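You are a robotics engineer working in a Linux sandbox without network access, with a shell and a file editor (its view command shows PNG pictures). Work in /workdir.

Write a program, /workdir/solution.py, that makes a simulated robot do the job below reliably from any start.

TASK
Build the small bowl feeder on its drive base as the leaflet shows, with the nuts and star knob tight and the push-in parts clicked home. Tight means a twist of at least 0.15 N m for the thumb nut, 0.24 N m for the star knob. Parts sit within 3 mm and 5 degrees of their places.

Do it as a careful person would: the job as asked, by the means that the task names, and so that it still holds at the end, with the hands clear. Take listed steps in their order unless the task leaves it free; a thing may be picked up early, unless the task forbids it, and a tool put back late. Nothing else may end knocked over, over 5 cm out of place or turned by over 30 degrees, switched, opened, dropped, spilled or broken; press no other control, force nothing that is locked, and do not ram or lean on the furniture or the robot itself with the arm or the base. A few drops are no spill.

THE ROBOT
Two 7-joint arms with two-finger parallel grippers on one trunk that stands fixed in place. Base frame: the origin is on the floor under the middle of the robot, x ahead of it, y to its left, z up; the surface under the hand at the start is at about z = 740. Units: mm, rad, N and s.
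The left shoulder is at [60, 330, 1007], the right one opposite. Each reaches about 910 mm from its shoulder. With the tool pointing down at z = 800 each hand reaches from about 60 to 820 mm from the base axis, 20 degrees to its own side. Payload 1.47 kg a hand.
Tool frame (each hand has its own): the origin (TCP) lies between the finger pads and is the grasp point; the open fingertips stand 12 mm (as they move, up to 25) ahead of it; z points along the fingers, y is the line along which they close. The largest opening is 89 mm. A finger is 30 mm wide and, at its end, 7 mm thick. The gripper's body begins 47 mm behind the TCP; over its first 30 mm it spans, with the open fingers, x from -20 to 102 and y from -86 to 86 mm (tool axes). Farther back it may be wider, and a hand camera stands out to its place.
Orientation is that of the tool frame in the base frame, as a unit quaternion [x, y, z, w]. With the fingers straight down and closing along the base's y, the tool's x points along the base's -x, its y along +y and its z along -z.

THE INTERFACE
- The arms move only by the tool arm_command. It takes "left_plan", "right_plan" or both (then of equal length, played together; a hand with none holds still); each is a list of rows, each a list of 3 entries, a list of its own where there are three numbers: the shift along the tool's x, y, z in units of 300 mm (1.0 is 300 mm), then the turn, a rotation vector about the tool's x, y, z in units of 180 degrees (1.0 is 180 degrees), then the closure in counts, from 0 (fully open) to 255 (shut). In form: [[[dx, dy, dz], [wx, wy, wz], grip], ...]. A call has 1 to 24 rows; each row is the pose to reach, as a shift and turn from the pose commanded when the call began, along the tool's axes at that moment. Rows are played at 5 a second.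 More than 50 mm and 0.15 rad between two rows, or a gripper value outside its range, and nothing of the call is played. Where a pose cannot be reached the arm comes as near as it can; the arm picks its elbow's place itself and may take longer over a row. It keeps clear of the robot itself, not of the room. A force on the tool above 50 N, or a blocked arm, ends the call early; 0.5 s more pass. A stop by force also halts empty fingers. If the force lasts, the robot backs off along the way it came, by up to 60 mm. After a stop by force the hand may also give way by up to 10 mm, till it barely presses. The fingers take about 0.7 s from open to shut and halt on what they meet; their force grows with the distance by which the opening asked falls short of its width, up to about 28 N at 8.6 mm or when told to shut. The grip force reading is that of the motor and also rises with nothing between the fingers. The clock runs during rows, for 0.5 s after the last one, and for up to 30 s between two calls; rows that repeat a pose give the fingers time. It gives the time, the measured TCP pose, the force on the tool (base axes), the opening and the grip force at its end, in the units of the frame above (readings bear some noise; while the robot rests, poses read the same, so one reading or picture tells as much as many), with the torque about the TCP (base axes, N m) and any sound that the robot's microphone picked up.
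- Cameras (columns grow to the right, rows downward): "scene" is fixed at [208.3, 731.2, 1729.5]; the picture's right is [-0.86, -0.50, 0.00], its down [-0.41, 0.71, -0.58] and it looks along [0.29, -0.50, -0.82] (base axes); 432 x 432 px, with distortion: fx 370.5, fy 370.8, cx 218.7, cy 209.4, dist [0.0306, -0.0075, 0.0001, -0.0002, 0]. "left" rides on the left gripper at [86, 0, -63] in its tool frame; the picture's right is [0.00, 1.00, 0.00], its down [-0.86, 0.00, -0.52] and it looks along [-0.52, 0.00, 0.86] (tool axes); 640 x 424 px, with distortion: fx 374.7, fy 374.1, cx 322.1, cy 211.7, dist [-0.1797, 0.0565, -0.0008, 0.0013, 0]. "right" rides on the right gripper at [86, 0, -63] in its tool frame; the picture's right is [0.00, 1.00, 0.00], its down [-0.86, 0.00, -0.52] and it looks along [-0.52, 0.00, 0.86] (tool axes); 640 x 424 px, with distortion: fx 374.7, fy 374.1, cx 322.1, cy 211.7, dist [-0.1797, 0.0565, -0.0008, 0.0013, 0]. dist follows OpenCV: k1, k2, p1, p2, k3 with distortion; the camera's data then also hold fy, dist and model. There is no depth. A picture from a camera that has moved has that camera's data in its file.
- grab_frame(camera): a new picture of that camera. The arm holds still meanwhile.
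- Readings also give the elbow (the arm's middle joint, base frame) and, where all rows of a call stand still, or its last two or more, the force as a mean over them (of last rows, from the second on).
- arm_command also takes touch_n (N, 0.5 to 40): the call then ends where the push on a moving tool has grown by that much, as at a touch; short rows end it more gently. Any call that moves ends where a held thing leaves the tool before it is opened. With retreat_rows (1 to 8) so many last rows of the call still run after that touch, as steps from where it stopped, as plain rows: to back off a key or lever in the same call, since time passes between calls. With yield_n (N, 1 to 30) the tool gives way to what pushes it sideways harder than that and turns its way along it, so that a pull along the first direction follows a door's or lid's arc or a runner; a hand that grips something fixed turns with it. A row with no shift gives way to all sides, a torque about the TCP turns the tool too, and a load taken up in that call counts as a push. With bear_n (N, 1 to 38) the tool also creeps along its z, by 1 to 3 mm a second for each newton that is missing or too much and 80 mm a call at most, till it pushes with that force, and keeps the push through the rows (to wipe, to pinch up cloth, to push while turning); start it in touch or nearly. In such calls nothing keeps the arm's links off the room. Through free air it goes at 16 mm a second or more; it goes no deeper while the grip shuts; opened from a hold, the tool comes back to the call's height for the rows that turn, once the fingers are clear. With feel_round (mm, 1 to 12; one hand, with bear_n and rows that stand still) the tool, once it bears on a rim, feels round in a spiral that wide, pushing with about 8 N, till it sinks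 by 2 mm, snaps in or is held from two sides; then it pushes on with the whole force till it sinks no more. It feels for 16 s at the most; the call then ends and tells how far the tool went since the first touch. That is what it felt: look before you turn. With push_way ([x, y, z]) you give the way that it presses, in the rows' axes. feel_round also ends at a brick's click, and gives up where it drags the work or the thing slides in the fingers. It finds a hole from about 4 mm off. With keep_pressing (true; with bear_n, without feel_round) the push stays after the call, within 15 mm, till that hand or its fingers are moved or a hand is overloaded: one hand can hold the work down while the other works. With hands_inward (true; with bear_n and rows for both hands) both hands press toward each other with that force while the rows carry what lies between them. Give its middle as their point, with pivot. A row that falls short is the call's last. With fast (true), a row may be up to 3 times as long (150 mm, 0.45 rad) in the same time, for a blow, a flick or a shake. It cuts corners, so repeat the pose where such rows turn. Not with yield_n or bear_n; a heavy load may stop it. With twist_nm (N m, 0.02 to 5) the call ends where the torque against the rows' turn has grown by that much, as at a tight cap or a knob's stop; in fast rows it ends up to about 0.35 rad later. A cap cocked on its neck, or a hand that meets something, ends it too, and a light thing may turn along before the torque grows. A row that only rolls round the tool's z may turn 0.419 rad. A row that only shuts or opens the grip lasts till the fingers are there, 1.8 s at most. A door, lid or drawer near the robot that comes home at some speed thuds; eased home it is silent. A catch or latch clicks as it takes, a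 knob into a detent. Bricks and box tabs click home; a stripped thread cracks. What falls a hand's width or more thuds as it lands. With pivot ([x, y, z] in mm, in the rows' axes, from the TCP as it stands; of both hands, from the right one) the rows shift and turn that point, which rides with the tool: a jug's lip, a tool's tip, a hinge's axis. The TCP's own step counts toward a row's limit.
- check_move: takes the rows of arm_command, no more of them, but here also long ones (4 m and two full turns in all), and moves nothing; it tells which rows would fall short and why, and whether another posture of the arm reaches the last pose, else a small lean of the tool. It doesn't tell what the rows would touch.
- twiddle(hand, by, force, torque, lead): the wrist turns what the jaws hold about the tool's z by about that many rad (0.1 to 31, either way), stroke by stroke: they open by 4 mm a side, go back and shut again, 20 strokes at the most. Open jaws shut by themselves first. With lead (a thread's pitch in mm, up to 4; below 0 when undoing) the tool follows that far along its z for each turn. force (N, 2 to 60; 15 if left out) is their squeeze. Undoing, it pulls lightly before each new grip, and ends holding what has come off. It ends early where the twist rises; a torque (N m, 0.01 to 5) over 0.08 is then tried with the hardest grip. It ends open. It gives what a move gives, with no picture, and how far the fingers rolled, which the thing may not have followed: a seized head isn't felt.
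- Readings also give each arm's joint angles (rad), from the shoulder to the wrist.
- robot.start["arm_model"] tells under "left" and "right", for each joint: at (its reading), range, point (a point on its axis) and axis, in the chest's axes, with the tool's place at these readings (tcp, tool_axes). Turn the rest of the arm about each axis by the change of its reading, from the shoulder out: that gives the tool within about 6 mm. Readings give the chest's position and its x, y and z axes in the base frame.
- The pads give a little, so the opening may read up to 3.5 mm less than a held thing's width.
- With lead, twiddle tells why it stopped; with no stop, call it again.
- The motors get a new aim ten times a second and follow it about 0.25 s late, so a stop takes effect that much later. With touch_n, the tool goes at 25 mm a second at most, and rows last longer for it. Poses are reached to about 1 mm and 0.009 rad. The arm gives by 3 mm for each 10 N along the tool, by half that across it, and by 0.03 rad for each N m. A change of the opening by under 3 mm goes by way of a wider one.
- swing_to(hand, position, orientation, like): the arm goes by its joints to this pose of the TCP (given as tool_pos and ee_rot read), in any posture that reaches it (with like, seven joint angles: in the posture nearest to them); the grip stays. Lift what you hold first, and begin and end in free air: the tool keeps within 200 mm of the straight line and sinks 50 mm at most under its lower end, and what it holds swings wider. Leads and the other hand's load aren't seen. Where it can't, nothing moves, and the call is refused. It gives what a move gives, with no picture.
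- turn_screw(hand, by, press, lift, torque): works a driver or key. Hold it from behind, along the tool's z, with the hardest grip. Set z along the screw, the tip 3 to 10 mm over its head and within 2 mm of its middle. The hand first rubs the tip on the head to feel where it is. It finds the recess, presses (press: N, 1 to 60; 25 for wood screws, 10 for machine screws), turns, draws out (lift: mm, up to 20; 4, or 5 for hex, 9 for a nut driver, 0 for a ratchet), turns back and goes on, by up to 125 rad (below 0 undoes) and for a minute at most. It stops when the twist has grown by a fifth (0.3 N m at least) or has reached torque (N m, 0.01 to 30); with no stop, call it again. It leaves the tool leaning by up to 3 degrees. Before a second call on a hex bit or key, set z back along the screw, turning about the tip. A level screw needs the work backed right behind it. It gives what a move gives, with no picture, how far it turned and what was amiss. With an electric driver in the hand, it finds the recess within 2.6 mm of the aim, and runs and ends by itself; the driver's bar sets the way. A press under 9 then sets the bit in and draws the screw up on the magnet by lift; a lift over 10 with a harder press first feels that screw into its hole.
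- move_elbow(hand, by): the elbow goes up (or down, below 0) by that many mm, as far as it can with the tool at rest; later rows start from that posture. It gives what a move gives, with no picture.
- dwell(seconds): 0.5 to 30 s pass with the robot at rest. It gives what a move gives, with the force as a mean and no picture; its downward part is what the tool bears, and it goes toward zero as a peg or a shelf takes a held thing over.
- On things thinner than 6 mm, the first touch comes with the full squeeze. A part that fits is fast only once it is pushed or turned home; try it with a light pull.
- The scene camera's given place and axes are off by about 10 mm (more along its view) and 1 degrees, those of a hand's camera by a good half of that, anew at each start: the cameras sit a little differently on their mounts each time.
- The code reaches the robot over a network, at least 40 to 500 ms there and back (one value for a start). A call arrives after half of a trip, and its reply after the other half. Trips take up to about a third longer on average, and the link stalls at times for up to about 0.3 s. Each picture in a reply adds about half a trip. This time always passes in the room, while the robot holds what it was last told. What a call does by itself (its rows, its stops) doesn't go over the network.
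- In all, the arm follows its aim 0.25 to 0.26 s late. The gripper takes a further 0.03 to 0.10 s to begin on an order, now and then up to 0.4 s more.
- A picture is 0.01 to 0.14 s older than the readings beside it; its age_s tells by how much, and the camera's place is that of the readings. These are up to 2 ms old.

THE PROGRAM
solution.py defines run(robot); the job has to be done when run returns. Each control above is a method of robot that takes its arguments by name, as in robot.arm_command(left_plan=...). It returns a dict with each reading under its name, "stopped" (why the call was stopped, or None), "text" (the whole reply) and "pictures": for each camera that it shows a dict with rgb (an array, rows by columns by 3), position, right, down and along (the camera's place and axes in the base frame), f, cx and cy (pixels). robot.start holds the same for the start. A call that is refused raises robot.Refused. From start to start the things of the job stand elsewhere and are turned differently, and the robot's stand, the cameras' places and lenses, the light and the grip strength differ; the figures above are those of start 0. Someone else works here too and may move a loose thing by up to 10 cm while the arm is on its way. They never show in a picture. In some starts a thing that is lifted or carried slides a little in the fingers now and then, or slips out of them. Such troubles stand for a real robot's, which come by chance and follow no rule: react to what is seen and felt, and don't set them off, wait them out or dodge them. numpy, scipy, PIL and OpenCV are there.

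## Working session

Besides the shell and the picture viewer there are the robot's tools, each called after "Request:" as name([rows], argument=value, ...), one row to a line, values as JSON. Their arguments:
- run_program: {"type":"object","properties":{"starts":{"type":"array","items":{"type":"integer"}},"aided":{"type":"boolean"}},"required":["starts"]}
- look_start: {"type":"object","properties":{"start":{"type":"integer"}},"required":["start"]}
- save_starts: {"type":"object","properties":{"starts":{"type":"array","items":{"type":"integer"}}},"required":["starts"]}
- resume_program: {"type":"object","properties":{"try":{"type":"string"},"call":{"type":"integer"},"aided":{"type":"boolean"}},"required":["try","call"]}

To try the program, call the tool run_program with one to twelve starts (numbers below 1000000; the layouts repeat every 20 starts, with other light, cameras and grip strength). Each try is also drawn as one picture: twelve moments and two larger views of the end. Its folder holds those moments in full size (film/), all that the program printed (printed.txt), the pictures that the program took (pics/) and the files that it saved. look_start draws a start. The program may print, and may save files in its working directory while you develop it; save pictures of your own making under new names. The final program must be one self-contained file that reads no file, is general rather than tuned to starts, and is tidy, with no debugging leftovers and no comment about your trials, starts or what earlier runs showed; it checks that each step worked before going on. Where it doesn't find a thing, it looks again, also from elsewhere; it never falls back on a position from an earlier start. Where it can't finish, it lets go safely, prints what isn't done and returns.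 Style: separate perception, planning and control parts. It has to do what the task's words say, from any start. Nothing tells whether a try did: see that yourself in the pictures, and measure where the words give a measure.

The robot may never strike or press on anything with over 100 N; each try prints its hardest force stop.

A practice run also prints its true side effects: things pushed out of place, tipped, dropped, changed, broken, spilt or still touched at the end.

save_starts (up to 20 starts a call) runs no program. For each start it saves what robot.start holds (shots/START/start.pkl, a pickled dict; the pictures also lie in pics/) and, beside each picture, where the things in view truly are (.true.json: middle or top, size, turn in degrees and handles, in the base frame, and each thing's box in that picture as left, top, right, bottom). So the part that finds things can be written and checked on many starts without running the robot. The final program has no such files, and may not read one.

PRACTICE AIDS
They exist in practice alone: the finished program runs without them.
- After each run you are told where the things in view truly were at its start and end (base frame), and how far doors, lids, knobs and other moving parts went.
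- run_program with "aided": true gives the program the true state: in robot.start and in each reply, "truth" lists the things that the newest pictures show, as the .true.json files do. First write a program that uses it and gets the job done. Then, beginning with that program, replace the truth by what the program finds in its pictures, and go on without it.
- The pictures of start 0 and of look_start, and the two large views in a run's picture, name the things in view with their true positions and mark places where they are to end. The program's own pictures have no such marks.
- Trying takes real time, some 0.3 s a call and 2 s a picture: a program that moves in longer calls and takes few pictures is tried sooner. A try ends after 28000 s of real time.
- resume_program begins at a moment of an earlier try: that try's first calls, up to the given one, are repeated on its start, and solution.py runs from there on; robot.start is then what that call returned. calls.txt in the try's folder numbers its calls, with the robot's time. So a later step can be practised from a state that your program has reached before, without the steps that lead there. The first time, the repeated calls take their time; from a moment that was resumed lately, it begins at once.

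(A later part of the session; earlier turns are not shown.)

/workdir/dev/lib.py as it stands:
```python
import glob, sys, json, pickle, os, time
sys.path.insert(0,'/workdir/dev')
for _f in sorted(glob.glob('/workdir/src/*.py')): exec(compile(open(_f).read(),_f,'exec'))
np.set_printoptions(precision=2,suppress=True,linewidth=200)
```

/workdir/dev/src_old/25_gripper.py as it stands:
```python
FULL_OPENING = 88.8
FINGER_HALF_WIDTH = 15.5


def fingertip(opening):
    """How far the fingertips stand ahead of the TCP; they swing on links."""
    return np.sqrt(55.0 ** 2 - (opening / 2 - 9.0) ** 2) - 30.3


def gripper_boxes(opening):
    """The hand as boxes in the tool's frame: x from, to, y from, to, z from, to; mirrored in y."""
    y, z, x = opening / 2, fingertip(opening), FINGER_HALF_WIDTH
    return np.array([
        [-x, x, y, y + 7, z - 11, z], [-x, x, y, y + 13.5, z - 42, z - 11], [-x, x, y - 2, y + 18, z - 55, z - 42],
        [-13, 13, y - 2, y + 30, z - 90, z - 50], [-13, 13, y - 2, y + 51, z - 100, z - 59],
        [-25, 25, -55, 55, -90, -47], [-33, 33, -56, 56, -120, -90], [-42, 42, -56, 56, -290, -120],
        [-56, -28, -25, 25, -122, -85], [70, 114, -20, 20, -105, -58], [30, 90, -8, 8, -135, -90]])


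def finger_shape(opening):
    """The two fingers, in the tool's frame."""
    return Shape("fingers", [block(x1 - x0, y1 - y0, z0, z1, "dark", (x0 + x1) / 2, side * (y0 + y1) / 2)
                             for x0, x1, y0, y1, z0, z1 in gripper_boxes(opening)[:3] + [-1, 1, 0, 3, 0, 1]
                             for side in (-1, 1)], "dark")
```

```bash
cd /workdir; cat src/70_hand.py src/80_bench.py
```

```text
# ======================================================================================
# Control
# ======================================================================================

class Trouble(Exception):
    """Something that did not work out as planned."""


class Slipped(Trouble):
    """A part has left the fingers."""


class Stuck(Exception):
    """The job cannot go on."""


class Link:
    """The robot, its latest readings, and whether the last catch that it heard took or let go."""

    def __init__(self, robot):
        self.robot, self.reading, self.latched = robot, robot.start, False

    def call(self, control, **arguments):
        try:
            self.reading = getattr(self.robot, control)(**arguments)
        except self.robot.Refused as refusal:
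            raise Trouble(f"{control} was refused: {refusal}") from refusal
        for sound in re.findall("snap|pop", str(self.reading.get("heard"))):
            self.latched = sound == "snap"
        return self.reading


class Hand:
    """One arm with its gripper and its camera."""
    SHUT = 255
    GIVE = np.array([0.15, 0.15, 0.3])      # mm by which the arm yields for each newton
    HOPS = np.array([[np.cos(2.4 * k), np.sin(2.4 * k), 0] for k in range(20)]) * 0.8 * np.sqrt(np.c_[:20])

    def __init__(self, link, side):
        self.link, self.side = link, side
        chest = np.eye(4)
        chest[:3] = np.c_[np.transpose(link.reading["chest axes"]), link.reading["chest position"]]
        self.arm = Arm(link.reading["arm_model"][side], chest)
        self.camera = Camera()
        self.closure = 0
        self.load = None        # the part in the fingers, with its pose in the tool's frame

    def read(self, name):
        return self.link.reading[f"{self.side}_{name}"]

    @property
    def tool(self):
        return pose(self.read("tool_pos"), Rotation.from_quat(self.read("ee_rot")).as_rotvec())

    @property
    def opening(self):
        return self.read("gripper_width")

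    def look(self):
        """A picture, taken once the arm has come fully to rest."""
        self.link.call("dwell", seconds=0.5)
        picture = self.link.robot.grab_frame(camera=self.side)["pictures"][self.side]
        return View(picture, self.camera, self.tool, self.opening)

    def play(self, way, **options):
        """Passes through poses of the tool, and tells whether nothing stopped it."""
        for first in range(0, len(way), 23):
            into = inverse(self.tool)
            rows = [[((into @ tool)[:3, 3] / 300).tolist(), (rotation_vector(into @ tool) / PI).tolist(), self.closure]
                    for tool in way[first:first + 23]]
            stopped = self.link.call("arm_command", **{f"{self.side}_plan": rows}, **options)["stopped"]
            if self.load and (self.opening < 1.5 or "left the tool" in str(stopped)):
                raise Slipped(f"the {self.load.shape.name} slipped out of the fingers")
            if stopped:
                return False
        return True

    def follow(self, *legs):
        """Goes through free air, with a short halt after each leg so as not to cut the corner."""
        way, end = [], self.tool
        for leg in legs:
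            rows = paced([end, *leg], 24 if self.load else 44)
            way, end = way + rows + rows[-1:] * (len(rows) > 1), rows[-1]
        through = self.play(way)
        if through and distance(self.tool, end) > 4:
            through = self.play(straight(self.tool, end, 20) + [end]) and distance(self.tool, end) < 10
        if not through:
            raise Trouble(f"the {self.side} arm did not get through: {self.link.reading['stopped'] or 'out of reach'}")

    def settle(self, goal):
        """Corrects the pose till the readings show the goal."""
        for _ in range(3):
            if distance(self.tool, goal) < 0.5 and np.linalg.norm(rotation_vector(inverse(self.tool) @ goal)) < 0.006:
                break
            self.play(straight(self.tool, goal, 20) + [goal])

    def feel(self, goal, force, step):
        """Goes straight towards a pose till it meets that much force; tells whether it met none."""
        return self.play(straight(self.tool, goal, step), touch_n=force)

    def swing(self, goal):
        """Goes to a pose by the joints, which also brings the elbow back up."""
        self.link.call("swing_to", hand=self.side, position=goal[:3, 3].tolist(), like=self.arm.solve(goal[None])[0][0].tolist(),
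                       orientation=Rotation.from_matrix(goal[:3, :3]).as_quat().tolist())

    def aim_fingers(self, opening):
        self.closure = int(np.clip(round(self.SHUT * (1 - opening / FULL_OPENING)), 0, self.SHUT))

    def set_fingers(self, opening):
        self.aim_fingers(opening)
        self.play([self.tool])

    def approach(self, goal):
        """Brings the empty fingers to a pose along their own line, minding any touch."""
        lined_up = backed_off(goal, -place(inverse(goal), self.tool[:3, 3])[2])
        if distance(self.tool, lined_up) > 1.5:
            self.follow([lined_up])
        if self.feel(goal, 5, 5.0):
            self.settle(goal)
        elif distance(self.tool, goal) > 1.5:
            self.follow([lined_up])
            raise Trouble("the fingers met something on their way in")

    def grip(self, shape, grasp, goal):
        """Shuts the fingers, which have been brought to a goal, on a part."""
        self.set_fingers(0)
        if abs(self.opening - grasp.pinch.width) > 2.5 + 0.08 * grasp.pinch.width:
            width = self.opening
            self.let_go(grasp)
            raise Trouble(f"the fingers shut to {width:.0f} mm, which does not fit the {shape.name}")
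        miss = inverse(self.tool) @ goal
        self.load = Thing(shape, pose(miss[:3, 3] * [1, 0, 1], rotation_vector(miss) * [0, 1, 0]) @ inverse(grasp.pose))

    def let_go(self, grasp):
        """Opens the fingers and draws them back clear of the part."""
        self.load = None
        self.set_fingers(grasp.opening)
        self.follow([backed_off(self.tool, grasp.standoff)])

    def abandon(self):
        """Lowers the load till it rests on whatever is under it, lets go and rises. Gives where it was left."""
        load, self.load, start = self.load, None, self.tool
        self.feel(shifted(start, (TABLE_Z - start[2, 3]) * UP), 3, 4.0)
        left = self.tool @ load.pose
        self.set_fingers(self.opening + SPARE_OPENING)
        self.feel(shifted(start, 30 * UP), 10, 5.0)
        return left

    def give_way(self, least):
        """Yields to the force on the tool, if it is over the least that matters."""
        force = np.array(self.read("ft_force"))
        if np.linalg.norm(force) > least:
            self.play([shifted(self.tool, self.GIVE * force)])

    def push(self, goal, force):
        """Pushes down to a little below a pose's height, giving way to what presses from the side."""
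        sideways = np.array(self.read("ft_force")) * [1, 1, 0]
        down = min(0.0, goal[2, 3] - self.tool[2, 3]) - 2 - self.GIVE[2] * force
        self.feel(shifted(self.tool, self.GIVE * sideways * (np.linalg.norm(sideways) > 2) + down * UP), force, 1.5)
        self.give_way(6)

    def insert(self, seat, step):
        """Lowers the load into its seat; where it lands on the rim, tries again a little to the side."""
        goal, hover = seat @ inverse(self.load.pose), max(step.entry, step.passage) + 2.5
        self.link.latched = False

        def height():
            return self.tool[2, 3] - goal[2, 3]

        def entered():
            return self.link.latched and step.clicks or height() < step.entry - 3.5
        if not self.feel(shifted(goal, hover * UP), 3, 3.0):
            hover = max(hover, height() + 2.5)
        for hop in self.HOPS:
            self.settle(shifted(goal, hop + hover * UP))
            if self.feel(shifted(goal, hop - 5 * UP), 3, 2.5) and not self.link.latched:
                raise Trouble(f"the {step.shape.name} met nothing in its seat")
            for force in (8, 12) if step.clicks else (5, 5):
                if not entered() and height() < step.entry - 0.3:
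                    self.push(goal, force)
            if entered() and (step.pitch or self.push_home(goal, step.clicks)):
                return
            hover = max(step.entry, height()) + 2.5
            self.follow([shifted(self.tool, (hover - height()) * UP)])
        raise Trouble(f"the {step.shape.name} did not find its seat")

    def push_home(self, goal, clicks):
        """Pushes ever harder till the load is down or has clicked. Tells whether it may be let go."""
        for force in (8, 12, 16, 20, 26):
            self.push(goal, force)
            down = self.tool[2, 3] < goal[2, 3] + 2.5
            if self.link.latched if clicks else down:
                return True
        return down or not clicks

    def press(self, goal):
        """Presses straight down with shut fingertips, which stand just over a part, till it clicks or goes no deeper."""
        self.feel(shifted(goal, -2 * UP), 3, 3.0)
        for force in (12, 20, 26):
            self.feel(shifted(goal, -(2 + self.GIVE[2] * force) * UP), force, 1.5)
            if self.link.latched:
                break

    def screw(self, home, step):
        """Turns a part between the open fingers till it is tight; home is where the tool will then be."""
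        height = self.tool[2, 3] - home[2, 3]
        for _ in range(5):
            reply = self.link.call("twiddle", hand=self.side, by=20.0, lead=step.pitch, torque=step.torque)
            self.aim_fingers(self.opening)
            if reply["stopped"]:
                return "torque" in reply["stopped"]
            height = max(0.0, height - step.pitch * abs(reply["fingers rolled"]) / (2 * PI))
            self.settle(pointing_down(home[:3, 3] + height * UP, tool_yaw(self.tool)))
        return False
# ======================================================================================
# The job
# ======================================================================================

class Bench:
    """What is known of the table and the things on it, and the looks that keep it true."""
    ROOM = np.array([[200.0, -800.0], [1060.0, 800.0]])
    # Parts are sought from the most telling to the least; those that look alike are sought together.
    GROUPS = [(FULL_RACK, BOWL, PLATE, COIL), (SPRING, SWITCH, RAIL, CONE), (RELAY, STAR, NUT, KNOB, SENSOR, FUSE)]

    def __init__(self, hands):
        self.hands, self.table, self.things, self.base = hands, self.ROOM, [], None
        self.finds = []         # lost parts as they have been found again

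    def known(self, *apart):
        return [thing for thing in self.things if not thing.lost and thing not in apart]

    def route(self, hand, goal, opening):
        obstacles = Obstacles(self.known())
        for headroom in (120, 40):
            way = plan_route(hand.arm, obstacles, self.table, hand.tool, goal, round(max(opening, hand.opening)), None, headroom)
            if way is not None:
                return way
        return None

    def travel(self, hand, goal, opening=FULL_OPENING):
        """Takes an empty hand to a pose, once the other is out of the way."""
        for other in self.hands:
            if other is not hand:
                self.park(other)
        self.go(hand, goal, opening)

    def go(self, hand, goal, opening):
        way = self.route(hand, goal, opening)
        if way is None:
            raise Trouble(f"the {hand.side} hand has no clear way")
        if distance(hand.tool, way[0]) > 15 and opening > hand.opening + 15:
            hand.follow(way[:1])
        hand.aim_fingers(opening)
        if abs(hand.read("joint angles")[2]) > 0.45:
            hand.follow(way[:1], way[1:])
            hand.swing(way[-1])
            hand.follow([goal])
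        else:
            hand.follow(way[:1], way[1:], [goal])

    def park(self, hand):
        if distance(hand.tool, hand.arm.waiting) > 20:
            try:
                self.go(hand, hand.arm.waiting, hand.opening)
            except Trouble:
                hand.play(straight(hand.tool, shifted(hand.tool, (TABLE_Z + 300 - hand.tool[2, 3]) * UP), 5), touch_n=10)
                hand.swing(hand.arm.waiting)

    def overview(self):
        """Pictures of the whole table from above everything on it."""
        views = []
        for hand in self.hands:
            for y, facing in ((386, 1), (66, 1), (254, -1), (574, -1)):
                self.travel(hand, pointing_down([510, y * hand.arm.side, 1080], facing * hand.arm.side * PI / 2))
                views.append(hand.look())
        return views

    def looks_at(self, target, span, rolls=(2.1, 0.0, -2.1), hands=None, subject=None):
        """Pictures of a point from several sides, each by the first hand that can; of a subject, only where it shows."""
        views, obstacles = [], Obstacles(self.known())
        hands = hands or sorted(self.hands, key=lambda hand: np.linalg.norm(hand.arm.shoulder - target))

        def shows(tool):
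            corners, eye = place(subject.pose, subject.shape.corners), (tool @ MOUNT)[:3, 3]
            return np.any([hidden(corners, eye, thing) for thing in self.known(subject)], 0).mean() < 0.6
        for roll in rolls:
            choices = ((hand, tool) for hand in hands for turned in (0, 0.45, -0.45)
                       for tool in viewpoints(hand.arm, obstacles, target, span, roll * hand.arm.side + turned)
                       if (subject is None or shows(tool)) and self.route(hand, tool, FULL_OPENING) is not None)
            for hand, tool in itertools.islice(choices, 1):
                self.travel(hand, tool)
                views.append(hand.look())
        return views

    def second_looks(self):
        """Pictures of the table's quarters from other sides than in the overview."""
        corners = self.table.mean(0) + np.ptp(self.table, axis=0) * np.array([[-1, 1], [1, 1], [1, -1], [-1, -1]]) / [5, 4]
        return [view for corner in corners for view in self.looks_at(np.r_[corner, TABLE_Z], 400, (2.5, -0.5))]

    def find_base(self):
        """Finds the table and the drive base, and learns from the base how the cameras sit. Gives the pictures."""
        views = []
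        for looks in (self.overview, self.second_looks):
            views += looks()
            table, leaflet = find_bench(views)
            self.table, self.things = self.ROOM if table is None else table, [leaflet] if leaflet else []
            for self.base in Search(views, self.table, self.things).find({BASE: 1}, self.table, enough=0.2):
                calibrate([self.base], views, [], (16, 10, 6, 2))
                block_over = Thing(Shape("tall things", [block(*np.ptp(self.table, axis=0), 0, 185, "any")], "any"),
                                   upright(*self.table.mean(0), TABLE_Z))
                self.things += [block_over]
                for hand in self.hands[::-1]:
                    views += self.looks_at(place(self.base.pose, (-10, -45, 0)), 350, hands=[hand])
                calibrate([self.base], views, [], (16, 10, 6, 4, 2, 1.5, 1))
                self.table, leaflet = find_bench(views)
                self.things = [self.base, leaflet] if leaflet else [self.base]
                return views
        raise Trouble("the drive base is nowhere to be seen")

    def survey(self):
        """Finds all that is on the table. A part that is not seen stays on the list as lost."""
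        views, lacking = self.find_base(), {FULL_RACK: 1, **LOOSE}
        for looks in (list, self.second_looks):
            if any(lacking.values()):
                views += looks()
                search = Search(views, self.table, self.things)
                for group in self.GROUPS:
                    for thing in search.find({shape: lacking[shape] for shape in group if lacking[shape]}, self.table):
                        self.things.append(thing)
                        lacking[thing.shape] -= 1
        calibrate([thing for thing in self.things if thing.shape.plain], views,
                  [thing for thing in self.things if not thing.shape.plain], (2, 1, 1))
        for rack in [thing for thing in self.things if thing.shape is FULL_RACK]:
            rack.shape = RACK
            self.things += [Thing(shape, rack.pose @ at) for shape, at in IN_RACK]
        missing = [shape for shape, _ in IN_RACK] * lacking.pop(FULL_RACK) + [shape for shape in lacking for _ in range(lacking[shape])]
        self.things += [Thing(shape, upright(*self.table.mean(0), TABLE_Z), lost=True) for shape in missing]

    def relocate(self, part):
        """Looks for a lost part: round where it was last known, from more sides, and then all over the table.

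        What has been taken for it twice in vain may be something else, and counts only if nothing better turns up."""
        last = np.r_[part.middle[:2].clip(self.table[0] + 60, self.table[1] - 60), TABLE_Z + 30]
        near = np.array([last[:2] - 220, last[:2] + 220]).clip(*self.table)
        doubted = [a for a, b in itertools.combinations(self.finds, 2)
                   if a.shape is b.shape is part.shape and np.linalg.norm(a.middle - b.middle) < 6]
        views, part.fitted = [], False
        for looks, area in ((partial(self.looks_at, last, 340), near),
                            (partial(self.looks_at, last, 400, (-1.1, 1.1), self.hands[::-1]), self.table),
                            (self.overview, self.table), (self.second_looks, self.table),
                            (partial(self.round_feeder, 260, (2.5, 1.5, 0.5, -0.5, -1.5, -2.5)), self.table)):
            views += looks()
            self.check_parts(views, last)
            for found in Search(views, self.table, self.known() + doubted).find({part.shape: 1}, area, standing=False, enough=0.25):
                if not (found.standing and found.score > Search.SURE):
                    views += self.looks_at(found.middle, 220, subject=found)
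                    found = Search(best_views(views, found, 5), self.table, self.known()).identify(part.shape, found.middle, False)
                if found.score > 0.36:
                    self.finds.append(found)
                    part.pose, part.score, part.lost = found.pose, found.score, False
                    return
        found = refine(part, best_views(views, part, 5), self.known(), ON_TABLE if part.standing else FREE)
        part.pose, part.score, part.lost = found.pose, found.score, found.score < 0.33 or found.seen < 300

    def round_feeder(self, span, rolls):
        return self.looks_at(place(self.base.pose, (-10, -60, 80)), span, rolls)

    def check_parts(self, views, spot):
        """Marks parts round a spot as lost if the pictures show that they have been knocked away."""
        for thing in self.known():
            if thing.shape in PINCHES and np.hypot(*(thing.middle - spot)[:2]) < 220:
                seen = refine(thing, best_views(views, thing, 3), self.known(thing), np.array([1, 1, 1, 0, 0, 0.02]), doubts=(2, 1))
                thing.lost = seen.seen > 250 and seen.score < 0.17

    def confirm(self, part, hand):
        """Looks at a part that the hand is about to grip, and corrects its pose. Gives the correction."""
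        views, others = [hand.look()], self.known(part)
        if part.standing:
            seen = refine(part, views, others, doubts=(8, 4, 2, 1.5, 1, 1))
        else:
            seen = refine(part, views, others, np.array([2, 2, 0, 0, 0, 0]), pose(part.middle))
        if seen.score < 0.3:
            part.lost = True
            raise Trouble(f"the {part.shape.name} is not where it was")
        if other_way := reversed_fit(seen, views, others):
            part.pose = other_way.pose
            raise Trouble(f"the {part.shape.name} lies the other way round")
        correction, part.pose = seen.pose @ inverse(part.pose), seen.pose
        return correction
```

```bash
cd /workdir; cat src/85_builder.py src/22_leaflet.py
```

```text
class Builder:
    """Works through the leaflet. Each round looks at where the step's part is and does what comes next for it."""
    ROUNDS = 14             # for any one step
    AWKWARD = 7.0           # the cost above which a part is rather set down on the way

    def __init__(self, robot):
        self.link = Link(robot)
        self.hands = {hand.arm: hand for hand in (Hand(self.link, side) for side in ("left", "right"))}
        self.bench, self.steps = Bench(list(self.hands.values())), leaflet_steps()
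        self.parts, self.fast = {}, set()       # each step's part; the steps whose part has clicked or is tight
        self.failures, self.missing = [], set()
        self.staged = self.pressed = None       # the part last set down on the way; that last pressed on

    def undone(self):
        return [step for step in self.steps if step not in self.parts or not self.parts[step].fitted or self.parts[step].lost]

    def build(self):
        for hand in self.hands.values():
            hand.swing(hand.arm.waiting)
        self.bench.survey()
        rounds = Counter()
        while self.undone() or self.found_wanting():
            step = self.undone()[0]
            rounds[step] += 1
            if rounds[step] > self.ROUNDS:
                raise Stuck(f"the {step.shape.name} could not be fitted")
            try:
                self.find_lost(self.part_for(step))
                if step is self.undone()[0]:
                    self.advance(step, self.parts[step])
            except Trouble as trouble:
                print(f"{step.shape.name}: {trouble}; trying again")

    def found_wanting(self):
        """Looks the finished feeder over, and tells whether a part has come out of its place."""
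        views = self.bench.round_feeder(330, (2.1, 0.0, -2.1))
        self.bench.check_parts(views, self.bench.base.middle)
        return bool(self.undone())

    def find_lost(self, needed):
        """Looks for all lost parts, since the hands have to keep clear of them; only the one needed has to turn up."""
        for part in sorted(self.bench.things, key=lambda thing: thing is not needed):
            if part.lost and (part is needed or part not in self.missing):
                self.bench.relocate(part)
                if part.lost:
                    self.missing.add(part)
            if needed.lost:
                raise Stuck(f"the {needed.shape.name} is nowhere to be seen")

    def part_for(self, step):
        if step not in self.parts:
            spare = [thing for thing in self.bench.things if thing.shape is step.shape and thing not in self.parts.values()]
            self.parts[step] = min(spare, key=lambda thing: (thing.lost, distance(thing.pose, self.seat(step))))
            self.failures, self.link.latched = [], False
        return self.parts[step]

    def seat(self, step):
        """Where a step's part belongs, given where the parts under it really are."""
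        seat = self.bench.base.pose @ step.seat
        if not step.rests_on:
            return seat
        tops = [under.shape.corners[under.shape.corners[:, 2] > 0.5 * under.shape.height] for under in step.rests_on]
        ideal = np.vstack([place(self.bench.base.pose @ under.seat, top) for under, top in zip(step.rests_on, tops)])
        real = np.vstack([place(self.parts[under].pose, top) for under, top in zip(step.rests_on, tops)])
        turn = Rotation.align_vectors(real - real.mean(0), ideal - ideal.mean(0))[0]
        position = real.mean(0) + turn.apply(seat[:3, 3] - ideal.mean(0))
        return upright(*position[:2], seat[2, 3], yaw_of(turn.as_matrix() @ seat[:3, :3]))

    def progress(self, step, part):
        """Whether a part has entered its seat, whether it sits square in it, and whether it is home."""
        seat = self.seat(step)
        *aside, height = part.pose[:3, 3] - seat[:3, 3]
        angle = np.arccos(part.pose[2, 2].clip(-1, 1)) if step.pitch else part.deviation(seat)[1]
        entered = np.hypot(*aside) < 3.5 and -3 < height < step.entry - 1.5 and angle < 0.2
        square = entered and np.hypot(*aside) < 2.2 and angle < 0.07
        return entered, square, square and abs(height) < 2

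    def advance(self, step, part):
        entered, square, home = self.progress(step, part)
        if not entered:
            self.fast.discard(step)
        elif step.clicks and self.link.latched:
            self.fast.add(step)
        if home and (step in self.fast or not (step.clicks or step.pitch)):
            part.fitted, part.pose = True, self.aligned(step, part.pose)
            print(f"{step.shape.name}: fitted")
        elif entered and step.pitch:
            self.tighten(step, part)
        elif square and step.clicks and part.score > 0.37 and self.pressed is not part:
            self.press_home(step, part)
        else:
            self.transfer(step, part)

    def aligned(self, step, actual):
        """Of the poses that look like the actual one, that nearest to the step's seat."""
        turn = yaw_of(self.seat(step)) - yaw_of(actual)
        return actual @ upright(yaw=turn - (wrap(turn, 2 * PI / step.shape.fold) if step.shape.fold else 0))

    def planner(self, part):
        return Planner(list(self.hands), self.bench.table, self.bench.known(part), self.failures)

    def carry_route(self, part, plan, start, rise):
        load = self.hands[plan.arm].load or Thing(part.shape, inverse(plan.grasp.pose))
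        return plan_route(plan.arm, Obstacles(self.bench.known(part)), self.bench.table, start, shifted(plan.goal, rise * UP),
                          round(plan.grasp.pinch.width), load)

    def workable(self, part, plans, rise, dearest=np.inf):
        """The first of the plans for which there are ways to the part and from there to its goal."""
        for plan in itertools.islice(itertools.takewhile(lambda plan: plan.cost < dearest, plans), 25):
            hand, hover = self.hands[plan.arm], backed_off(plan.pick, plan.grasp.standoff)
            if (self.carry_route(part, plan, plan.pick, rise) is not None
                    and (hand.load or self.bench.route(hand, hover, plan.grasp.opening) is not None)):
                return plan
        return None

    def at_seat(self, step, part):
        return distance(part.pose, self.seat(step)) < step.entry and part.pose[2, 2] > 0.9

    def choose(self, step, part):
        """A plan for a part, and whether it ends in the seat or on open table."""
        planner, seat = self.planner(part), self.seat(step)
        if self.at_seat(step, part) or part.shape.height > 150 or part.standing and self.staged is part:
            dearest = np.inf
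        else:
            dearest = self.AWKWARD * part.standing
        for plans, to_seat, limit in ((planner.to_seat, True, dearest), (planner.to_table, False, np.inf), (planner.to_seat, True, np.inf)):
            plan = limit and self.workable(part, plans(part, seat), step.rise if to_seat else 14, limit)
            if plan:
                return plan, to_seat
        part.lost = True
        raise Trouble("there is no way to grip it")

    def transfer(self, step, part):
        """Takes a part to its seat or, if it cannot go there as it lies, stands it on open table."""
        (plan, to_seat), at_seat = self.choose(step, part), self.at_seat(step, part)
        hand, sagging = self.hands[plan.arm], np.hypot(*(part.middle - plan.pick[:3, 3])[:2]) > 40
        self.pick_up(part, plan)
        self.fast.discard(step)
        self.pressed, self.link.latched = None, self.link.latched and at_seat
        try:
            if to_seat:
                self.try_seat(step, part, plan, sagging)
            if hand.load:
                self.set_down(step, part, None if to_seat else plan, replace(plan.grasp, pose=inverse(hand.load.pose)), hand)
        except Slipped:
            part.pose, part.lost, hand.load = hand.tool @ hand.load.pose, True, None
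            raise
        except Trouble:
            if hand.load:
                part.pose = hand.abandon()
            part.lost = True
            raise

    def pick_up(self, part, plan):
        hand, grasp = self.hands[plan.arm], plan.grasp
        self.failures.append(plan.pick)
        self.bench.travel(hand, backed_off(plan.pick, grasp.standoff), grasp.opening)
        goal = self.bench.confirm(part, hand) @ plan.pick
        if distance(goal, plan.pick) > 4:
            self.failures.pop()
            raise Trouble("it has been moved")
        try:
            hand.approach(goal)
            hand.grip(part.shape, grasp, goal)
        except Trouble:
            part.lost = len(self.failures) > 1
            raise
        self.failures.pop()

    def carry(self, part, plan, rise, sagging):
        """Carries the load to a little over its goal, and looks how it hangs in the fingers there."""
        hand = self.hands[plan.arm]
        way = self.carry_route(part, plan, hand.tool, rise)
        if way is None:
            raise Trouble("there is no way to carry it")
        hand.follow(way[:1], way[1:], [shifted(plan.goal, rise * UP)])
        view = hand.look()
        seen = refine_held(hand.load, view, Sketch(view, self.bench.table, self.bench.known(part)), sagging)
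        if seen.score > 0.22:
            hand.load = seen
        return view

    def try_seat(self, step, part, plan, sagging):
        """Carries the load to its seat and fits it there; if that fails it stays in the hand."""
        hand = self.hands[plan.arm]
        turn = inverse(self.seat(step)) @ plan.goal @ inverse(plan.grasp.pose)
        try:
            view = self.carry(part, plan, step.rise, sagging)
            if hand.load.deviation(inverse(plan.grasp.pose))[1] > 0.25:
                raise Trouble("it has swung in the fingers")
            self.remeasure([view], part, [Thing(part.shape, hand.tool @ hand.load.pose)])
            hand.insert(self.seat(step) @ turn, step)
        except Slipped:
            raise
        except Trouble as trouble:
            print(f"{step.shape.name}: {trouble}; setting it down")
            self.failures.append(plan.goal)
            return
        part.pose = hand.tool @ hand.load.pose
        hand.let_go(plan.grasp)
        self.inspect(step, part, hand)

    def set_down(self, step, part, plan, grasp, hand):
        """Stands the load on the table, by a plan or wherever there is room."""
        if plan is None:
            part.pose = hand.tool @ inverse(grasp.pose)
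            plan = self.workable(part, self.planner(part).to_table(replace(part), self.seat(step), (hand, grasp)), 14)
        if plan is None:
            raise Trouble("there is no way to the table")
        self.carry(part, plan, 14, False)
        hand.feel(shifted(plan.goal, -1 * UP), 2.5, 2.5)
        released = hand.tool @ hand.load.pose
        part.pose, self.staged = released, part
        hand.let_go(grasp)
        part.pose = upright(*released[:2, 3], TABLE_Z, yaw_of(released))
        seen = refine(part, [hand.look()], self.bench.known(part), doubts=(12, 6, 3, 2, 1.5, 1, 1))
        part.pose, part.lost = seen.pose, released[2, 2] < 0.9 or seen.score < 0.42

    def remeasure(self, views, part, covers=()):
        """Corrects the poses of the fitted parts that others are still to rest on."""
        for under in {under for step in self.undone() for under in step.rests_on} - set(self.undone()):
            thing = self.parts[under]
            seen = refine_seated(thing, views, self.bench.known(thing, *[part] * len(covers)) + list(covers))
            if seen.score > 0.33 and seen.seen > 200 and distance(seen.pose, thing.pose) < 2.5:
                thing.pose = halfway(thing.pose, seen.pose)

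    def inspect(self, step, part, hand):
        """Looks how a part sits that has been let go of in its seat; if it may have caught askew, from more sides."""
        views, seat, others = [hand.look()], self.seat(step), self.bench.known(part)
        spins = (0, 0.35, -0.35) if step.pitch and part.shape.fold else (0,)
        seen = refine_placed(part, views, others, seat, spins)
        entered, _, home = self.progress(step, seen)
        if step.clicks or seen.score < 0.3 or not (entered if step.pitch else home):
            views += self.bench.looks_at(part.middle, 170 + part.shape.extent, (1.2, -1.2), [hand], part)
            seen = refine_placed(part, views, others, seat, spins)
            askew = refine_askew(seen, views, others)
            seen = askew if askew.score > seen.score + 0.08 else seen
        part.pose, part.score, part.lost = seen.pose, seen.score, seen.score < 0.27
        self.remeasure(views, part)

    def from_above(self, part, tools, grasp):
        """Brings the best hand over the best of some upright poses of the tool, and gives both."""
        stances = self.planner(part).stances(tools, grasp, list(self.hands))
        choices = sorted(((cost + 0.3 * abs(wrist) + distance(self.hands[arm].tool, tool) / 300, arm, tool)
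                          for arm in stances for tool, cost, wrist in stances[arm]), key=lambda choice: choice[0])
        for _, arm, tool in choices:
            hand, hover = self.hands[arm], backed_off(tool, grasp.standoff)
            if self.bench.route(hand, hover, grasp.opening) is not None:
                self.bench.travel(hand, hover, grasp.opening)
                return hand, tool
        raise Trouble("no hand gets at it")

    def tighten(self, step, part):
        """Screws down a part that sits on its stud."""
        seat, pinch = self.seat(step), PINCHES[part.shape][0]
        grasp = Grasp(part.shape, pinch, pointing_down(pinch.point + (fingertip(pinch.width) - pinch.depth + 1.5) * UP, 0), 0)
        at = upright(*seat[:2, 3], part.pose[2, 3], yaw_of(part.pose))
        hand, tool = self.from_above(part, at @ symmetries(part.shape) @ grasp.pose, grasp)
        hand.approach(tool)
        if hand.screw(shifted(tool, seat[:3, 3] - at[:3, 3]), step):
            self.fast.add(step)
        part.pose = upright(*seat[:3, 3], yaw_of(hand.tool @ inverse(grasp.pose)))
        hand.follow([backed_off(hand.tool, grasp.standoff)])
        self.inspect(step, part, hand)

    def press_home(self, step, part):
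        """Presses on a part that has entered its seat but has not clicked."""
        seat, top = self.seat(step), (0, 0, part.shape.height)
        grasp = Grasp(part.shape, Pinch(top, "round", 0, 0), pointing_down(top + fingertip(0) * UP, 0), 0)
        hand, tool = self.from_above(part, upright(*part.pose[:3, 3]) @ symmetries(KNOB) @ grasp.pose, grasp)
        hand.press(shifted(tool, (seat[2, 3] - part.pose[2, 3]) * UP))
        self.pressed = part
        hand.follow([backed_off(hand.tool, grasp.standoff)])
        hand.set_fingers(60)
        self.inspect(step, part, hand)

    def withdraw(self):
        """Takes both hands away, having let go of anything that they still hold."""
        for hand in self.hands.values():
            with suppress(Trouble):
                if hand.load:
                    hand.abandon()
                self.bench.park(hand)


def run(robot):
    builder = Builder(robot)
    try:
        builder.build()
    except (Trouble, Stuck) as trouble:
        print(f"Stopping: {trouble}.")
    builder.withdraw()
    undone = [step.shape.name for step in builder.undone()]
    print("Not fitted: " + ", ".join(undone) + "." if undone else "The feeder is built.")
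@dataclass(frozen=True)
class Pinch:
    """A place where a part can be held."""
    point: tuple            # comes to lie between the pads
    axis: str               # the line along which they close: "x", "y", "z", or "round" for any level one
    width: float
    depth: float            # how far the fingertips should reach past the point
    floor: float = -np.inf  # the height in the part below which the fingers may not go
    firm: bool = True       # whether the hold is good enough for fitting the part, not just for fetching it


PINCHES = {
    KNOB: [Pinch((0, 0, 11), "round", 23.4, 6)],
    FUSE: [Pinch((0, 0, 21), "round", 16.4, 6)],
    RELAY: [Pinch((0, 0, 25), "y", 28, 10), Pinch((0, 0, 25), "x", 22, 10)],
    COIL: [Pinch((0, 0, 44), "round", 48, 14), Pinch((0, 0, 32), "round", 48, 10)],
    SPRING: [Pinch((7.1, 0, 69), axis, 21.7, 11) for axis in "yx"],
    PLATE: [Pinch((0, 0, 23), "round", 37.6, 11)],
    NUT: [Pinch((0, 0, 10), "round", 21.4, 5)],
    BOWL: [Pinch((78, 0, 36), "x", 5, 13, floor=22.5)],
    CONE: [Pinch((0, 0, 5), "round", 52, 3.3)],
    STAR: [Pinch((0, 0, 22), "y", 36, 7)],
    PILLAR: [Pinch((0, 0, z), "round", 16, 14) for z in (150, 125)],
    RAIL: [*[Pinch((x, 7.1, 6), "y", 37.9, 4) for x in (0, 35, -35)], Pinch((0, 13, 8.2), "z", 16.4, 6),
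           Pinch((0, 7.9, 11), "y", 36.2, 5, firm=False), Pinch((0, -6, 13), "x", 20.3, 3, firm=False)],
    SENSOR: [Pinch((0, 0, 22), "y", 12, 9), Pinch((0, 0, 22), "x", 16, 9)],
    POST: [Pinch((0, 0, z), "y", 14, 14) for z in (164, 135)],
    SWITCH: [Pinch((0, 0, 30), "y", 27.5, 12), Pinch((0, 0, 16), "x", 27.5, 8), Pinch((0, 0, 22), "z", 44, 8),
             *[Pinch((0, y, 24), "x", 27.5, 4, firm=False) for y in (8, -8)]],
}


@dataclass(eq=False)
class Step:
    """The fitting of one part."""
    shape: Shape
    seat: np.ndarray        # its place, in the frame of the drive base
    entry: float            # how far above that place it stays if it lands on the rim
    rests_on: tuple = ()    # the steps whose parts give it its place, if not the base
    clicks: bool = False
    pitch: float = 0.0      # of its thread, if it is screwed on
    torque: float = 0.0     # N m, a little over what counts as tight
    passage: float = 0.0    # the height of a stud that it has to pass before it enters

    @property
    def rise(self):
        """How high over its place the part is brought."""
        return max(self.entry, self.passage) + 14


def leaflet_steps():
    """The steps in the order of the leaflet."""
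    panel = [Step(KNOB, upright(-32, -170, 46), 12.3, clicks=True),
             Step(FUSE, upright(13, -170, 45), 12.2, clicks=True),
             Step(RELAY, upright(58, -170, 46), 9.1, clicks=True)]
    coil = Step(COIL, upright(0, 0, 40), 74.5)
    springs = [Step(SPRING, upright(yaw=k * 2 * PI / 3) @ upright(52, 0, 40, -PI / 2), 14) for k in range(3)]
    plate = Step(PLATE, upright(0, 0, 116, np.radians(-7.67)), 21.5, tuple(springs))
    nuts = [Step(NUT, spring.seat @ upright(7.1, 0, 84), 13.2, (spring,), pitch=1.0, torque=0.2) for spring in springs]
    bowl = Step(BOWL, upright(0, 0, 148, -PI / 2), 8, (plate,), passage=34)
    cone = Step(CONE, upright(0, 0, 158), 24, (plate,))
    star = Step(STAR, upright(0, 0, 170), 12.5, (plate,), pitch=1.25, torque=0.3)
    pillars = [Step(PILLAR, upright(-91.6, y, 12), 19.9, clicks=True) for y in (-85, -155)]
    rail = Step(RAIL, upright(-91.6, -120, 177.1, -PI / 2), 12.5, tuple(pillars))
    sensor = Step(SENSOR, rail.seat @ upright(0, -1.4, 8.2), 8.2, (rail,), clicks=True)
    post = Step(POST, upright(35, -105, 12), 31.5)
    switch = Step(SWITCH, upright(35, -105, 170, PI / 2), 22, (post,))
    return [*panel, coil, *springs, plate, *nuts, bowl, cone, star, *pillars, rail, sensor, post, switch]
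```

```bash
cd /workdir; cat dev/fake.py; cat dev/why.py; cat dev/sub.py; ls runs | tail -30; cat src/00_head.py | sed -n 1,87p
```

```text
from off import *
class Fake:
    def __init__(s,n):
        s.start=pickle.load(open('/workdir/shots/%d/start.pkl'%(n%20),'rb'))
def builder(n,things,table):
    b=Builder(Fake(n)); b.link.reading=dict(b.link.reading)
    for h in b.hands.values():
        b.link.reading[h.side+'_tool_pos']=h.arm.waiting[:3,3]; b.link.reading[h.side+'_ee_rot']=Rotation.from_matrix(h.arm.waiting[:3,:3]).as_quat()
    b.bench.things=things; b.bench.table=table; b.bench.base=[t for t in things if t.shape is BASE][0]
    for step in b.steps:
        c=[t for t in things if t.shape is step.shape and t.fitted and distance(t.pose,b.bench.base.pose@step.seat)<8]
        if c: b.parts[step]=c[0]
    return b
def from_run(name,pic=None):
    m=pickle.load(open('/workdir/runs/%s/meta.pkl'%name,'rb'))[-1 if pic is None else pic-1]
    return builder(int(name.split('start')[1]),[Thing(BYNAME[a],p,fitted=c) for a,p,c,d in m['things'] if a in BYNAME],m['table'])
def lean(T): return round(np.degrees(np.arccos(-T[2,2].clip(-1,1)))*np.sign(-T[2,0] or 1))
def show(b,step,part):
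    t0=time.time()
    try: p,s=b.choose(step,part); return '%s cost %.1f grip %.1f lean %d skew %d %s %.1fs'%('seat' if s else 'table',p.cost,p.grasp.cost,lean(p.pick),np.degrees(np.arcsin(p.pick[2,1])),b.hands[p.arm].side[0],time.time()-t0)
    except Trouble: part.lost=False; return 'NONE %.1fs'%(time.time()-t0)
from fake import *
from collections import Counter
name,pname=sys.argv[1],sys.argv[2]
b=from_run(name,int(sys.argv[3]) if len(sys.argv)>3 else None)
part=[t for t in b.bench.things if t.shape.name==pname and not t.fitted][0]; step=[s for s in b.steps if s.shape is part.shape][0]
print(part.pose.round(2),part.middle)
arm=min(b.hands,key=lambda a:np.linalg.norm(a.shoulder-part.middle))
pl=b.planner(part); ob=pl.obstacles
picks=levelled(part)@symmetries(part.shape)
why=Counter(); rows=[]
for g in grasps(part.shape):
    for tool in picks@g.pose:
        if not np.isfinite(posture_cost(tool[None],g.pinch.width)[0]): why['posture']+=1; continue
        j,ok=arm.solve(np.array([tool,backed_off(tool,g.standoff)]))
        if not ok.all(): why['ik']+=1; continue
        if not g.possible: why['self']+=1; continue
        sp=ob.link_gaps(arm,j)
        gaps=[ob.gaps(backed_off(tool,by),g.opening) for by in (0,35,g.standoff)]
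        why['links' if sp.min()<=0 else 'room' if not np.isfinite(crowding(np.min(gaps,0))) else 'ok']+=1
        rows.append((g.pinch.axis,round(g.cost,1),lean(tool),round(np.degrees(tool_yaw(tool))),round(np.degrees(np.arcsin(tool[2,1]))),sp.round(),[x.min().round(1) for x in gaps],[x.argmin() for x in gaps],j[0,3].round(2),len(set_downs(g)[1])))
print(why)
for r in rows[::max(1,len(rows)//30)]: print(r)
print(show(b,step,part))
def sub(f,a,b):
    p='/workdir/'+(f if '/' in f else 'src/'+f); s=open(p).read(); assert s.count(a)==1,(f,a[:80],s.count(a))
    open(p,'w').write(s.replace(a,b))
def between(f,a,z,b):
    p='/workdir/'+(f if '/' in f else 'src/'+f); s=open(p).read(); assert s.count(a)==1,(f,a,s.count(a))
    i=s.index(a); j=s.index(z,i+1) if z else len(s)
    open(p,'w').write(s[:i]+b+s[j:])
018_start7
018_start8
019_start11
019_start3
019_start6
020_start16
020_start17
020_start18
020_start19
020_start20
020_start25
020_start29
020_start31
020_start32
020_start33
020_start34
020_start35
021_start17
022_start37
022_start38
022_start40
022_start41
022_start42
022_start43
022_start44
022_start46
022_start47
022_start48
022_start50
022_start53
"""Builds the small bowl feeder on its drive base.

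The file has five parts: the shapes of the kit, perception (finding those shapes in
the hand cameras' pictures), planning (reach and clearance), control (moving, gripping,
fitting, screwing) and the job itself. Lengths are in mm, angles in rad, forces in N,
and poses are 4 x 4 matrices in the robot's base frame.
"""
import itertools
import re
from collections import Counter
from contextlib import suppress
from dataclasses import dataclass, field, replace
from functools import cache, cached_property, partial

import cv2
import numpy as np
from scipy.spatial import KDTree
from scipy.spatial.transform import Rotation

PI = np.pi
TABLE_Z = 740.0
UP = np.array([0.0, 0.0, 1.0])


def pose(position=(0, 0, 0), turn=(0, 0, 0)):
    """A pose from a position and a rotation vector."""
    result = np.eye(4)
    result[:3, :3] = cv2.Rodrigues(np.asarray(turn, float))[0]
    result[:3, 3] = position
    return result


def poses_of(turns, positions):
    """A stack of poses from rotation matrices and positions."""
    result = np.tile(np.eye(4), (len(positions), 1, 1))
    result[:, :3, :3], result[:, :3, 3] = turns, positions
    return result


def upright(x=0.0, y=0.0, z=0.0, yaw=0.0):
    c, s = np.cos(yaw), np.sin(yaw)
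    return np.array([[c, -s, 0, x], [s, c, 0, y], [0, 0, 1, z], [0, 0, 0, 1.0]])


def inverse(frame):
    result = np.eye(4)
    result[:3, :3] = frame[:3, :3].T
    result[:3, 3] = -frame[:3, 3] @ frame[:3, :3]
    return result


def place(frame, points):
    """Points given in a frame, as seen from outside it."""
    return np.asarray(points, float) @ frame[:3, :3].T + frame[:3, 3]


def shifted(frame, by):
    result = frame.copy()
    result[:3, 3] += by
    return result


def rotation_vector(frame):
    return Rotation.from_matrix(frame[:3, :3]).as_rotvec()


def halfway(a, b):
    between = inverse(a) @ b
    return a @ pose(between[:3, 3] / 2, rotation_vector(between) / 2)


def yaw_of(frame):
    return np.arctan2(frame[1, 0], frame[0, 0])


def wrap(angle, period=2 * PI):
    return (angle + period / 2) % period - period / 2


def unit(vectors):
    return vectors / np.maximum(np.linalg.norm(vectors, axis=-1, keepdims=True), 1e-9)


def distance(a, b):
    return float(np.linalg.norm(a[:3, 3] - b[:3, 3]))
```

```bash
cd /workdir; cat dev/spy.py; cat dev/off.py; cat src/25_gripper.py
```

```text
# ---- dev only: logging ----
import pickle, json, time, traceback, builtins
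np.set_printoptions(precision=2,suppress=True,linewidth=200)
LOG=open('trace.txt','w'); B=[None]; NP=[0]; META=[]; NC=[0]
def note(*a): builtins.print('%4d %5.0f'%(NC[0],B[0].link.reading['t'] if B[0] else 0),*a,file=LOG,flush=True)
def print(*a):
    note('##',*a)
    if not str(a[0]).endswith(': fitted'): builtins.print('%.0f'%B[0].link.reading['t'],*a)
def wrapm(cls,name,after=None,before=None):
    f=getattr(cls,name) if cls else globals()[name]
    def g(*a,**k):
        if before: before(*a,**k)
        r=f(*a,**k)
        if after: after(r,*a,**k)
        return r
    setattr(cls,name,g) if cls else globals().__setitem__(name,g)
def st(): 
    b=B[0].bench; return dict(table=b.table,things=[(t.shape.name,t.pose.copy(),t.fitted,t.lost) for t in b.things],offs={h.side:h.camera.offset for h in b.hands})
def pz(T): return '%s tilt %.0f yaw %.0f'%((T[:3,3]-[0,0,740]).round(1),np.degrees(np.arccos(T[2,2].clip(-1,1))),np.degrees(yaw_of(T)))
def _call(r,s,c,**a):
    NC[0]+=1
    if r.get('heard') or (r.get('stopped') and 'as much as' not in r['stopped']) or c=='twiddle': note('   call',c,r.get('heard'),(r.get('stopped') or '')[:90],r.get('fingers rolled',''))
    if 'short' in r['text']: note('   TEXT',[l for l in r['text'].split('\n') if 'short' in l])
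wrapm(Link,'call',_call)
def _look(v,h):
    NC[0]+=1; NP[0]+=1; META.append(dict(hand=h.side,tool=h.tool,opening=h.opening,load=h.load and (h.load.shape.name,h.load.pose),call=NC[0],truth=TRUTH[0],**st())); pickle.dump(META,open('meta.pkl','wb'))
wrapm(Hand,'look',_look)
wrapm(Builder,'__init__',lambda r,s,robot:B.__setitem__(0,s))
wrapm(Bench,'survey',lambda r,s:note('survey',s.table.ravel(),' '.join('%s %.2f%s'%(t.shape.name.split()[-1],t.score,' LOST'*bool(t.lost)) for t in s.things),pz(s.base.pose)))
wrapm(Bench,'confirm',lambda r,s,p,h:note('  confirm',p.shape.name,'pic',NP[0],(p.middle-place(inverse(r),p.middle)).round(1),'%.2f'%FIRST[0]))
wrapm(None,'reversed_fit',None,lambda t,v,o:FIRST.__setitem__(0,t.score)); FIRST=[0]
wrapm(Bench,'relocate',lambda r,s,p:(note('  relocated',p.shape.name,pz(p.pose),'pic',NP[0],'LOST'*bool(p.lost)),builtins.print('   found',pz(p.pose),'LOST'*bool(p.lost))),lambda s,p:note('  relocate',p.shape.name,'pic',NP[0]+1,pz(p.pose)))
LAST=[None]; wrapm(None,'refine',lambda r,*a,**k:LAST.__setitem__(0,r))
wrapm(Search,'identify',lambda r,s,shape,spot,standing:standing or note('    identify',shape.name,pz(r.pose),'%.2f'%r.score))
wrapm(None,'refine_held',lambda r,l,v,sk,sag:note('  held pic',NP[0],(r.middle-l.middle).round(1),np.degrees(rotation_vector(r.pose@inverse(l.pose))).round(1),'%.2f'%r.score,int(r.seen)))
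wrapm(None,'refine_seated',lambda r,t,v,o:note('    seated',t.shape.name,'pic',NP[0],(r.middle-t.middle).round(1),'%.2f'%r.score,int(r.seen)))
wrapm(None,'refine_placed',lambda r,t,v,o,seat,sp:note('    placed pic',NP[0],len(v),(r.pose-seat)[:3,3].round(1),'(%.1f) %.2f'%(t.pose[2,3]-seat[2,3],r.score)))
wrapm(None,'refine_askew',lambda r,t,v,o:note('    askew',(r.middle-t.middle).round(1),'%.1f deg %.2f'%(np.degrees(r.deviation(t.pose)[1]),r.score)))
def _check(r,s,views,spot):
    out=[]
    for t in s.things:
        if t.shape in PINCHES and np.hypot(*(t.middle-spot)[:2])<220:
            q=_refine(t,best_views(views,t,3),s.known(t),np.array([1,1,1,0,0,.02]),doubts=(2,1)); out.append('%s %.2f/%d%s'%(t.shape.name.split()[-1],q.score,q.seen,'!'*bool(t.lost)))
    note('  check',' '.join(out))
_refine=refine; wrapm(Bench,'check_parts',_check)
SET=[]; wrapm(Hand,'settle',lambda r,h,g:SET.append((distance(h.tool,g),np.linalg.norm(rotation_vector(inverse(h.tool)@g)),NC[0]-SET0[0])),lambda *a:SET0.__setitem__(0,NC[0])); SET0=[0]
def lean(T): return round(np.degrees(np.arccos(-T[2,2].clip(-1,1)))*np.sign(-T[2,0] or 1))
wrapm(Builder,'pick_up',lambda r,s,p,pl:note('  gripped',s.hands[pl.arm].opening),lambda s,p,pl:note('pick',p.shape.name,pz(p.pose),s.hands[pl.arm].side,'cost %.1f grip %.1f lean %d -> %d'%(pl.cost,pl.grasp.cost,lean(pl.pick),lean(pl.goal)),'to',pz(pl.goal@inverse(pl.grasp.pose))))
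GOAL=[None]
def _feel(r,h,goal,force,step):
    if GOAL[0] is not None: note('    feel',force,(h.tool-GOAL[0])[:3,3].round(1),'F',h.read('ft_force'),'w',h.opening,'latched'*h.link.latched)
wrapm(Hand,'feel',_feel)
wrapm(Hand,'insert',lambda *a:GOAL.__setitem__(0,None),lambda h,seat,step:GOAL.__setitem__(0,seat@inverse(h.load.pose)))
wrapm(Builder,'try_seat',lambda *a:GOAL.__setitem__(0,None))
wrapm(Hand,'press',lambda *a:GOAL.__setitem__(0,None),lambda h,goal:GOAL.__setitem__(0,goal))
wrapm(Builder,'inspect',lambda r,s,step,p,h:note('  inspect',(inverse(s.bench.base.pose@step.seat)@p.pose)[:3,3].round(1),'angle %.1f'%np.degrees(p.deviation(s.bench.base.pose@step.seat)[1]),'lost'*bool(p.lost),s.progress(step,p),'latched'*s.link.latched))
wrapm(Builder,'set_down',lambda r,s,step,p,*a:note('  set down',pz(p.pose),'%.2f'%LAST[0].score,'lost'*bool(p.lost)))
TRUTH=[None]
class Proxy:
    def __init__(s,r): s.r=r
    def __getattr__(s,n): return getattr(s.r,n)
    def grab_frame(s,**k):
        r=s.r.grab_frame(**k); TRUTH[0]=r.get('truth'); return r
_run=run
def run(robot):
    t0=time.time()
    try: _run(Proxy(robot))
    except Exception: note(traceback.format_exc()); builtins.print(traceback.format_exc()[-700:])
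    note('settle',np.percentile(SET,[25,50,75,95],axis=0).T.round(4).tolist() if SET else '')
    builtins.print('calls',NC[0],'pics',NP[0],'real %.0f cpu %.0f'%(time.time()-t0,time.process_time()))
from lib import *
NAMES={'fuse carrier':FUSE,'plug-in relay':RELAY,'leaf spring pack':SPRING}
for s in [*LOOSE,PILLAR,POST]: NAMES[s.name]=s
def loadpic(f):
    p=json.load(open(f+'.json')); p['rgb']=cv2.imread(f+'.png')[:,:,::-1].copy(); return p
def loadviews(d):
    log=json.load(open(d+'/log.json'))
    fs=[f[:-4] for f in sorted(glob.glob(d+'/pics/*.png')) if not os.path.basename(f).startswith('000')]
    cams={'left':Camera(),'right':Camera()}; out=[]; truth={}
    for f,l in zip(fs,log):
        v=View(loadpic(f),cams[l['hand']],pose(l[l['hand']+'_tool_pos'],Rotation.from_quat(l[l['hand']+'_ee_rot']).as_rotvec()),l[l['hand']+'_gripper_width']); v.tag=l['tag']; v.hand=l['hand']; v.log=l; out.append(v)
        for t in l['truth'] or []: truth[(t['name'],tuple(t['centre']))]=t
    return out,cams,list(truth.values())
def sheet(ims,cols,path,scale=1):
    ims=[cv2.resize(i,None,fx=scale,fy=scale,interpolation=cv2.INTER_CUBIC if scale>1 else cv2.INTER_AREA) for i in ims]
    h=max(i.shape[0] for i in ims); w=max(i.shape[1] for i in ims)
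    ims=[cv2.copyMakeBorder(i,0,h-i.shape[0],0,w-i.shape[1],cv2.BORDER_CONSTANT) for i in ims]
    while len(ims)%cols: ims.append(np.zeros_like(ims[0]))
    cv2.imwrite(path,np.vstack([np.hstack(ims[r:r+cols]) for r in range(0,len(ims),cols)])[:,:,::-1])
def overlay(v,things,s=1,crop=None,size=300,others=None):
    uv=[v.project(edge_points(t,v,[o for o in (others if others is not None else things) if o is not t])[0]) for t in things]
    uv=np.vstack(uv+[np.zeros((0,2))])
    M=np.array([[s,0,0],[0,s,0.]]); shape=tuple((v.size*s).astype(int))
    if crop is not None:
        c=v.project(place(crop.pose,crop.shape.corners)); c=np.clip(c,0,v.size); m=(c.min(0)+c.max(0))/2; s=size/((c.max(0)-c.min(0)).max()+24)
        M=np.array([[s,0,size/2-m[0]*s],[0,s,size/2-m[1]*s]]); shape=(size,size)
    im=cv2.warpAffine((255*(v.rgb/255.)**.75).astype('u1'),M,shape,flags=cv2.INTER_CUBIC)
    for p in uv*s+M[:,2]: cv2.circle(im,tuple(np.round(p*16).astype(int)),12,(255,0,255),-1,cv2.LINE_AA,4)
    return im
RUNS=['runs/006_start1']+sorted(glob.glob('runs/007_*'))
BYNAME={s.name:s for s in [*LOOSE,PILLAR,POST,BASE,RACK,LEAFLET]}
class Run:
    """pictures of a run with the program's state; r[n] is picture n (1-based, as in trace)"""
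    def __init__(s,name):
        s.d='/workdir/runs/'+name; s.meta=pickle.load(open(s.d+'/meta.pkl','rb'))
        s.fs=[f[:-4] for f in sorted(glob.glob(s.d+'/pics/*.png'),key=lambda f:int(os.path.basename(f).split('_')[0])) if not os.path.basename(f).startswith('000')]
        s.cams={'left':Camera(),'right':Camera()}; s.v={}
        for k,(f,m) in enumerate(zip(s.fs,s.meta)):
            p=json.load(open(f+'.json')); ax=np.transpose([p['right'],p['down'],p['along']])
            s.cams[m['hand']].compare(pose(p['position'],Rotation.from_matrix(ax).as_rotvec()),m['tool'])
        for h in s.cams: s.cams[h].offset=s.meta[-1]['offs'][h]
        for k in range(1,min(15,len(s.meta))): s[k]
    def __len__(s): return len(s.meta)
    def __getitem__(s,n):
        if n not in s.v:
            m=s.meta[n-1]; v=View(loadpic(s.fs[n-1]),s.cams[m['hand']],m['tool'],m['opening']); v.m=m; v.hand=m['hand']
            v.things=[Thing(BYNAME[a],b,fitted=c,lost=d) for a,b,c,d in m['things'] if a in BYNAME]
            v.load=m['load'] and Thing(BYNAME[m['load'][0]],m['load'][1]); v.held=v.load and Thing(v.load.shape,v.tool@v.load.pose)
            s.v[n]=v
        return s.v[n]
FULL_OPENING = 88.8
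FINGER_HALF_WIDTH = 15.5
SPARE_OPENING = 10.0        # how much wider than a part the fingers open round it


def fingertip(opening):
    """How far the fingertips stand ahead of the TCP; they swing on links."""
    return np.sqrt(55.0 ** 2 - (opening / 2 - 9.0) ** 2) - 30.3


def gripper_boxes(opening):
    """The hand as boxes in the tool's frame: x from, to, y from, to, z from, to; mirrored in y."""
    y, z, x = opening / 2, fingertip(opening), FINGER_HALF_WIDTH
    return np.array([
        [-x, x, y, y + 7, z - 11, z], [-x, x, y, y + 13.5, z - 42, z - 11], [-x, x, y - 2, y + 18, z - 55, z - 42],
        [-13, 13, y - 2, y + 30, z - 90, z - 50], [-13, 13, y - 2, y + 51, z - 100, z - 59],
        [-25, 25, -55, 55, -90, -47], [-33, 33, -56, 56, -120, -90], [-42, 42, -56, 56, -290, -120],
        [-56, -28, -25, 25, -122, -85], [70, 114, -20, 20, -105, -58], [30, 90, -8, 8, -135, -90]])


def finger_shape(opening):
    """The two fingers, in the tool's frame."""
    return Shape("fingers", [block(x1 - x0, y1 - y0, z0, z1, "dark", (x0 + x1) / 2, side * (y0 + y1) / 2)
                             for x0, x1, y0, y1, z0, z1 in gripper_boxes(opening)[:3] + [-1, 1, 0, 3, 0, 1]
                             for side in (-1, 1)], "dark", plain=False)
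```

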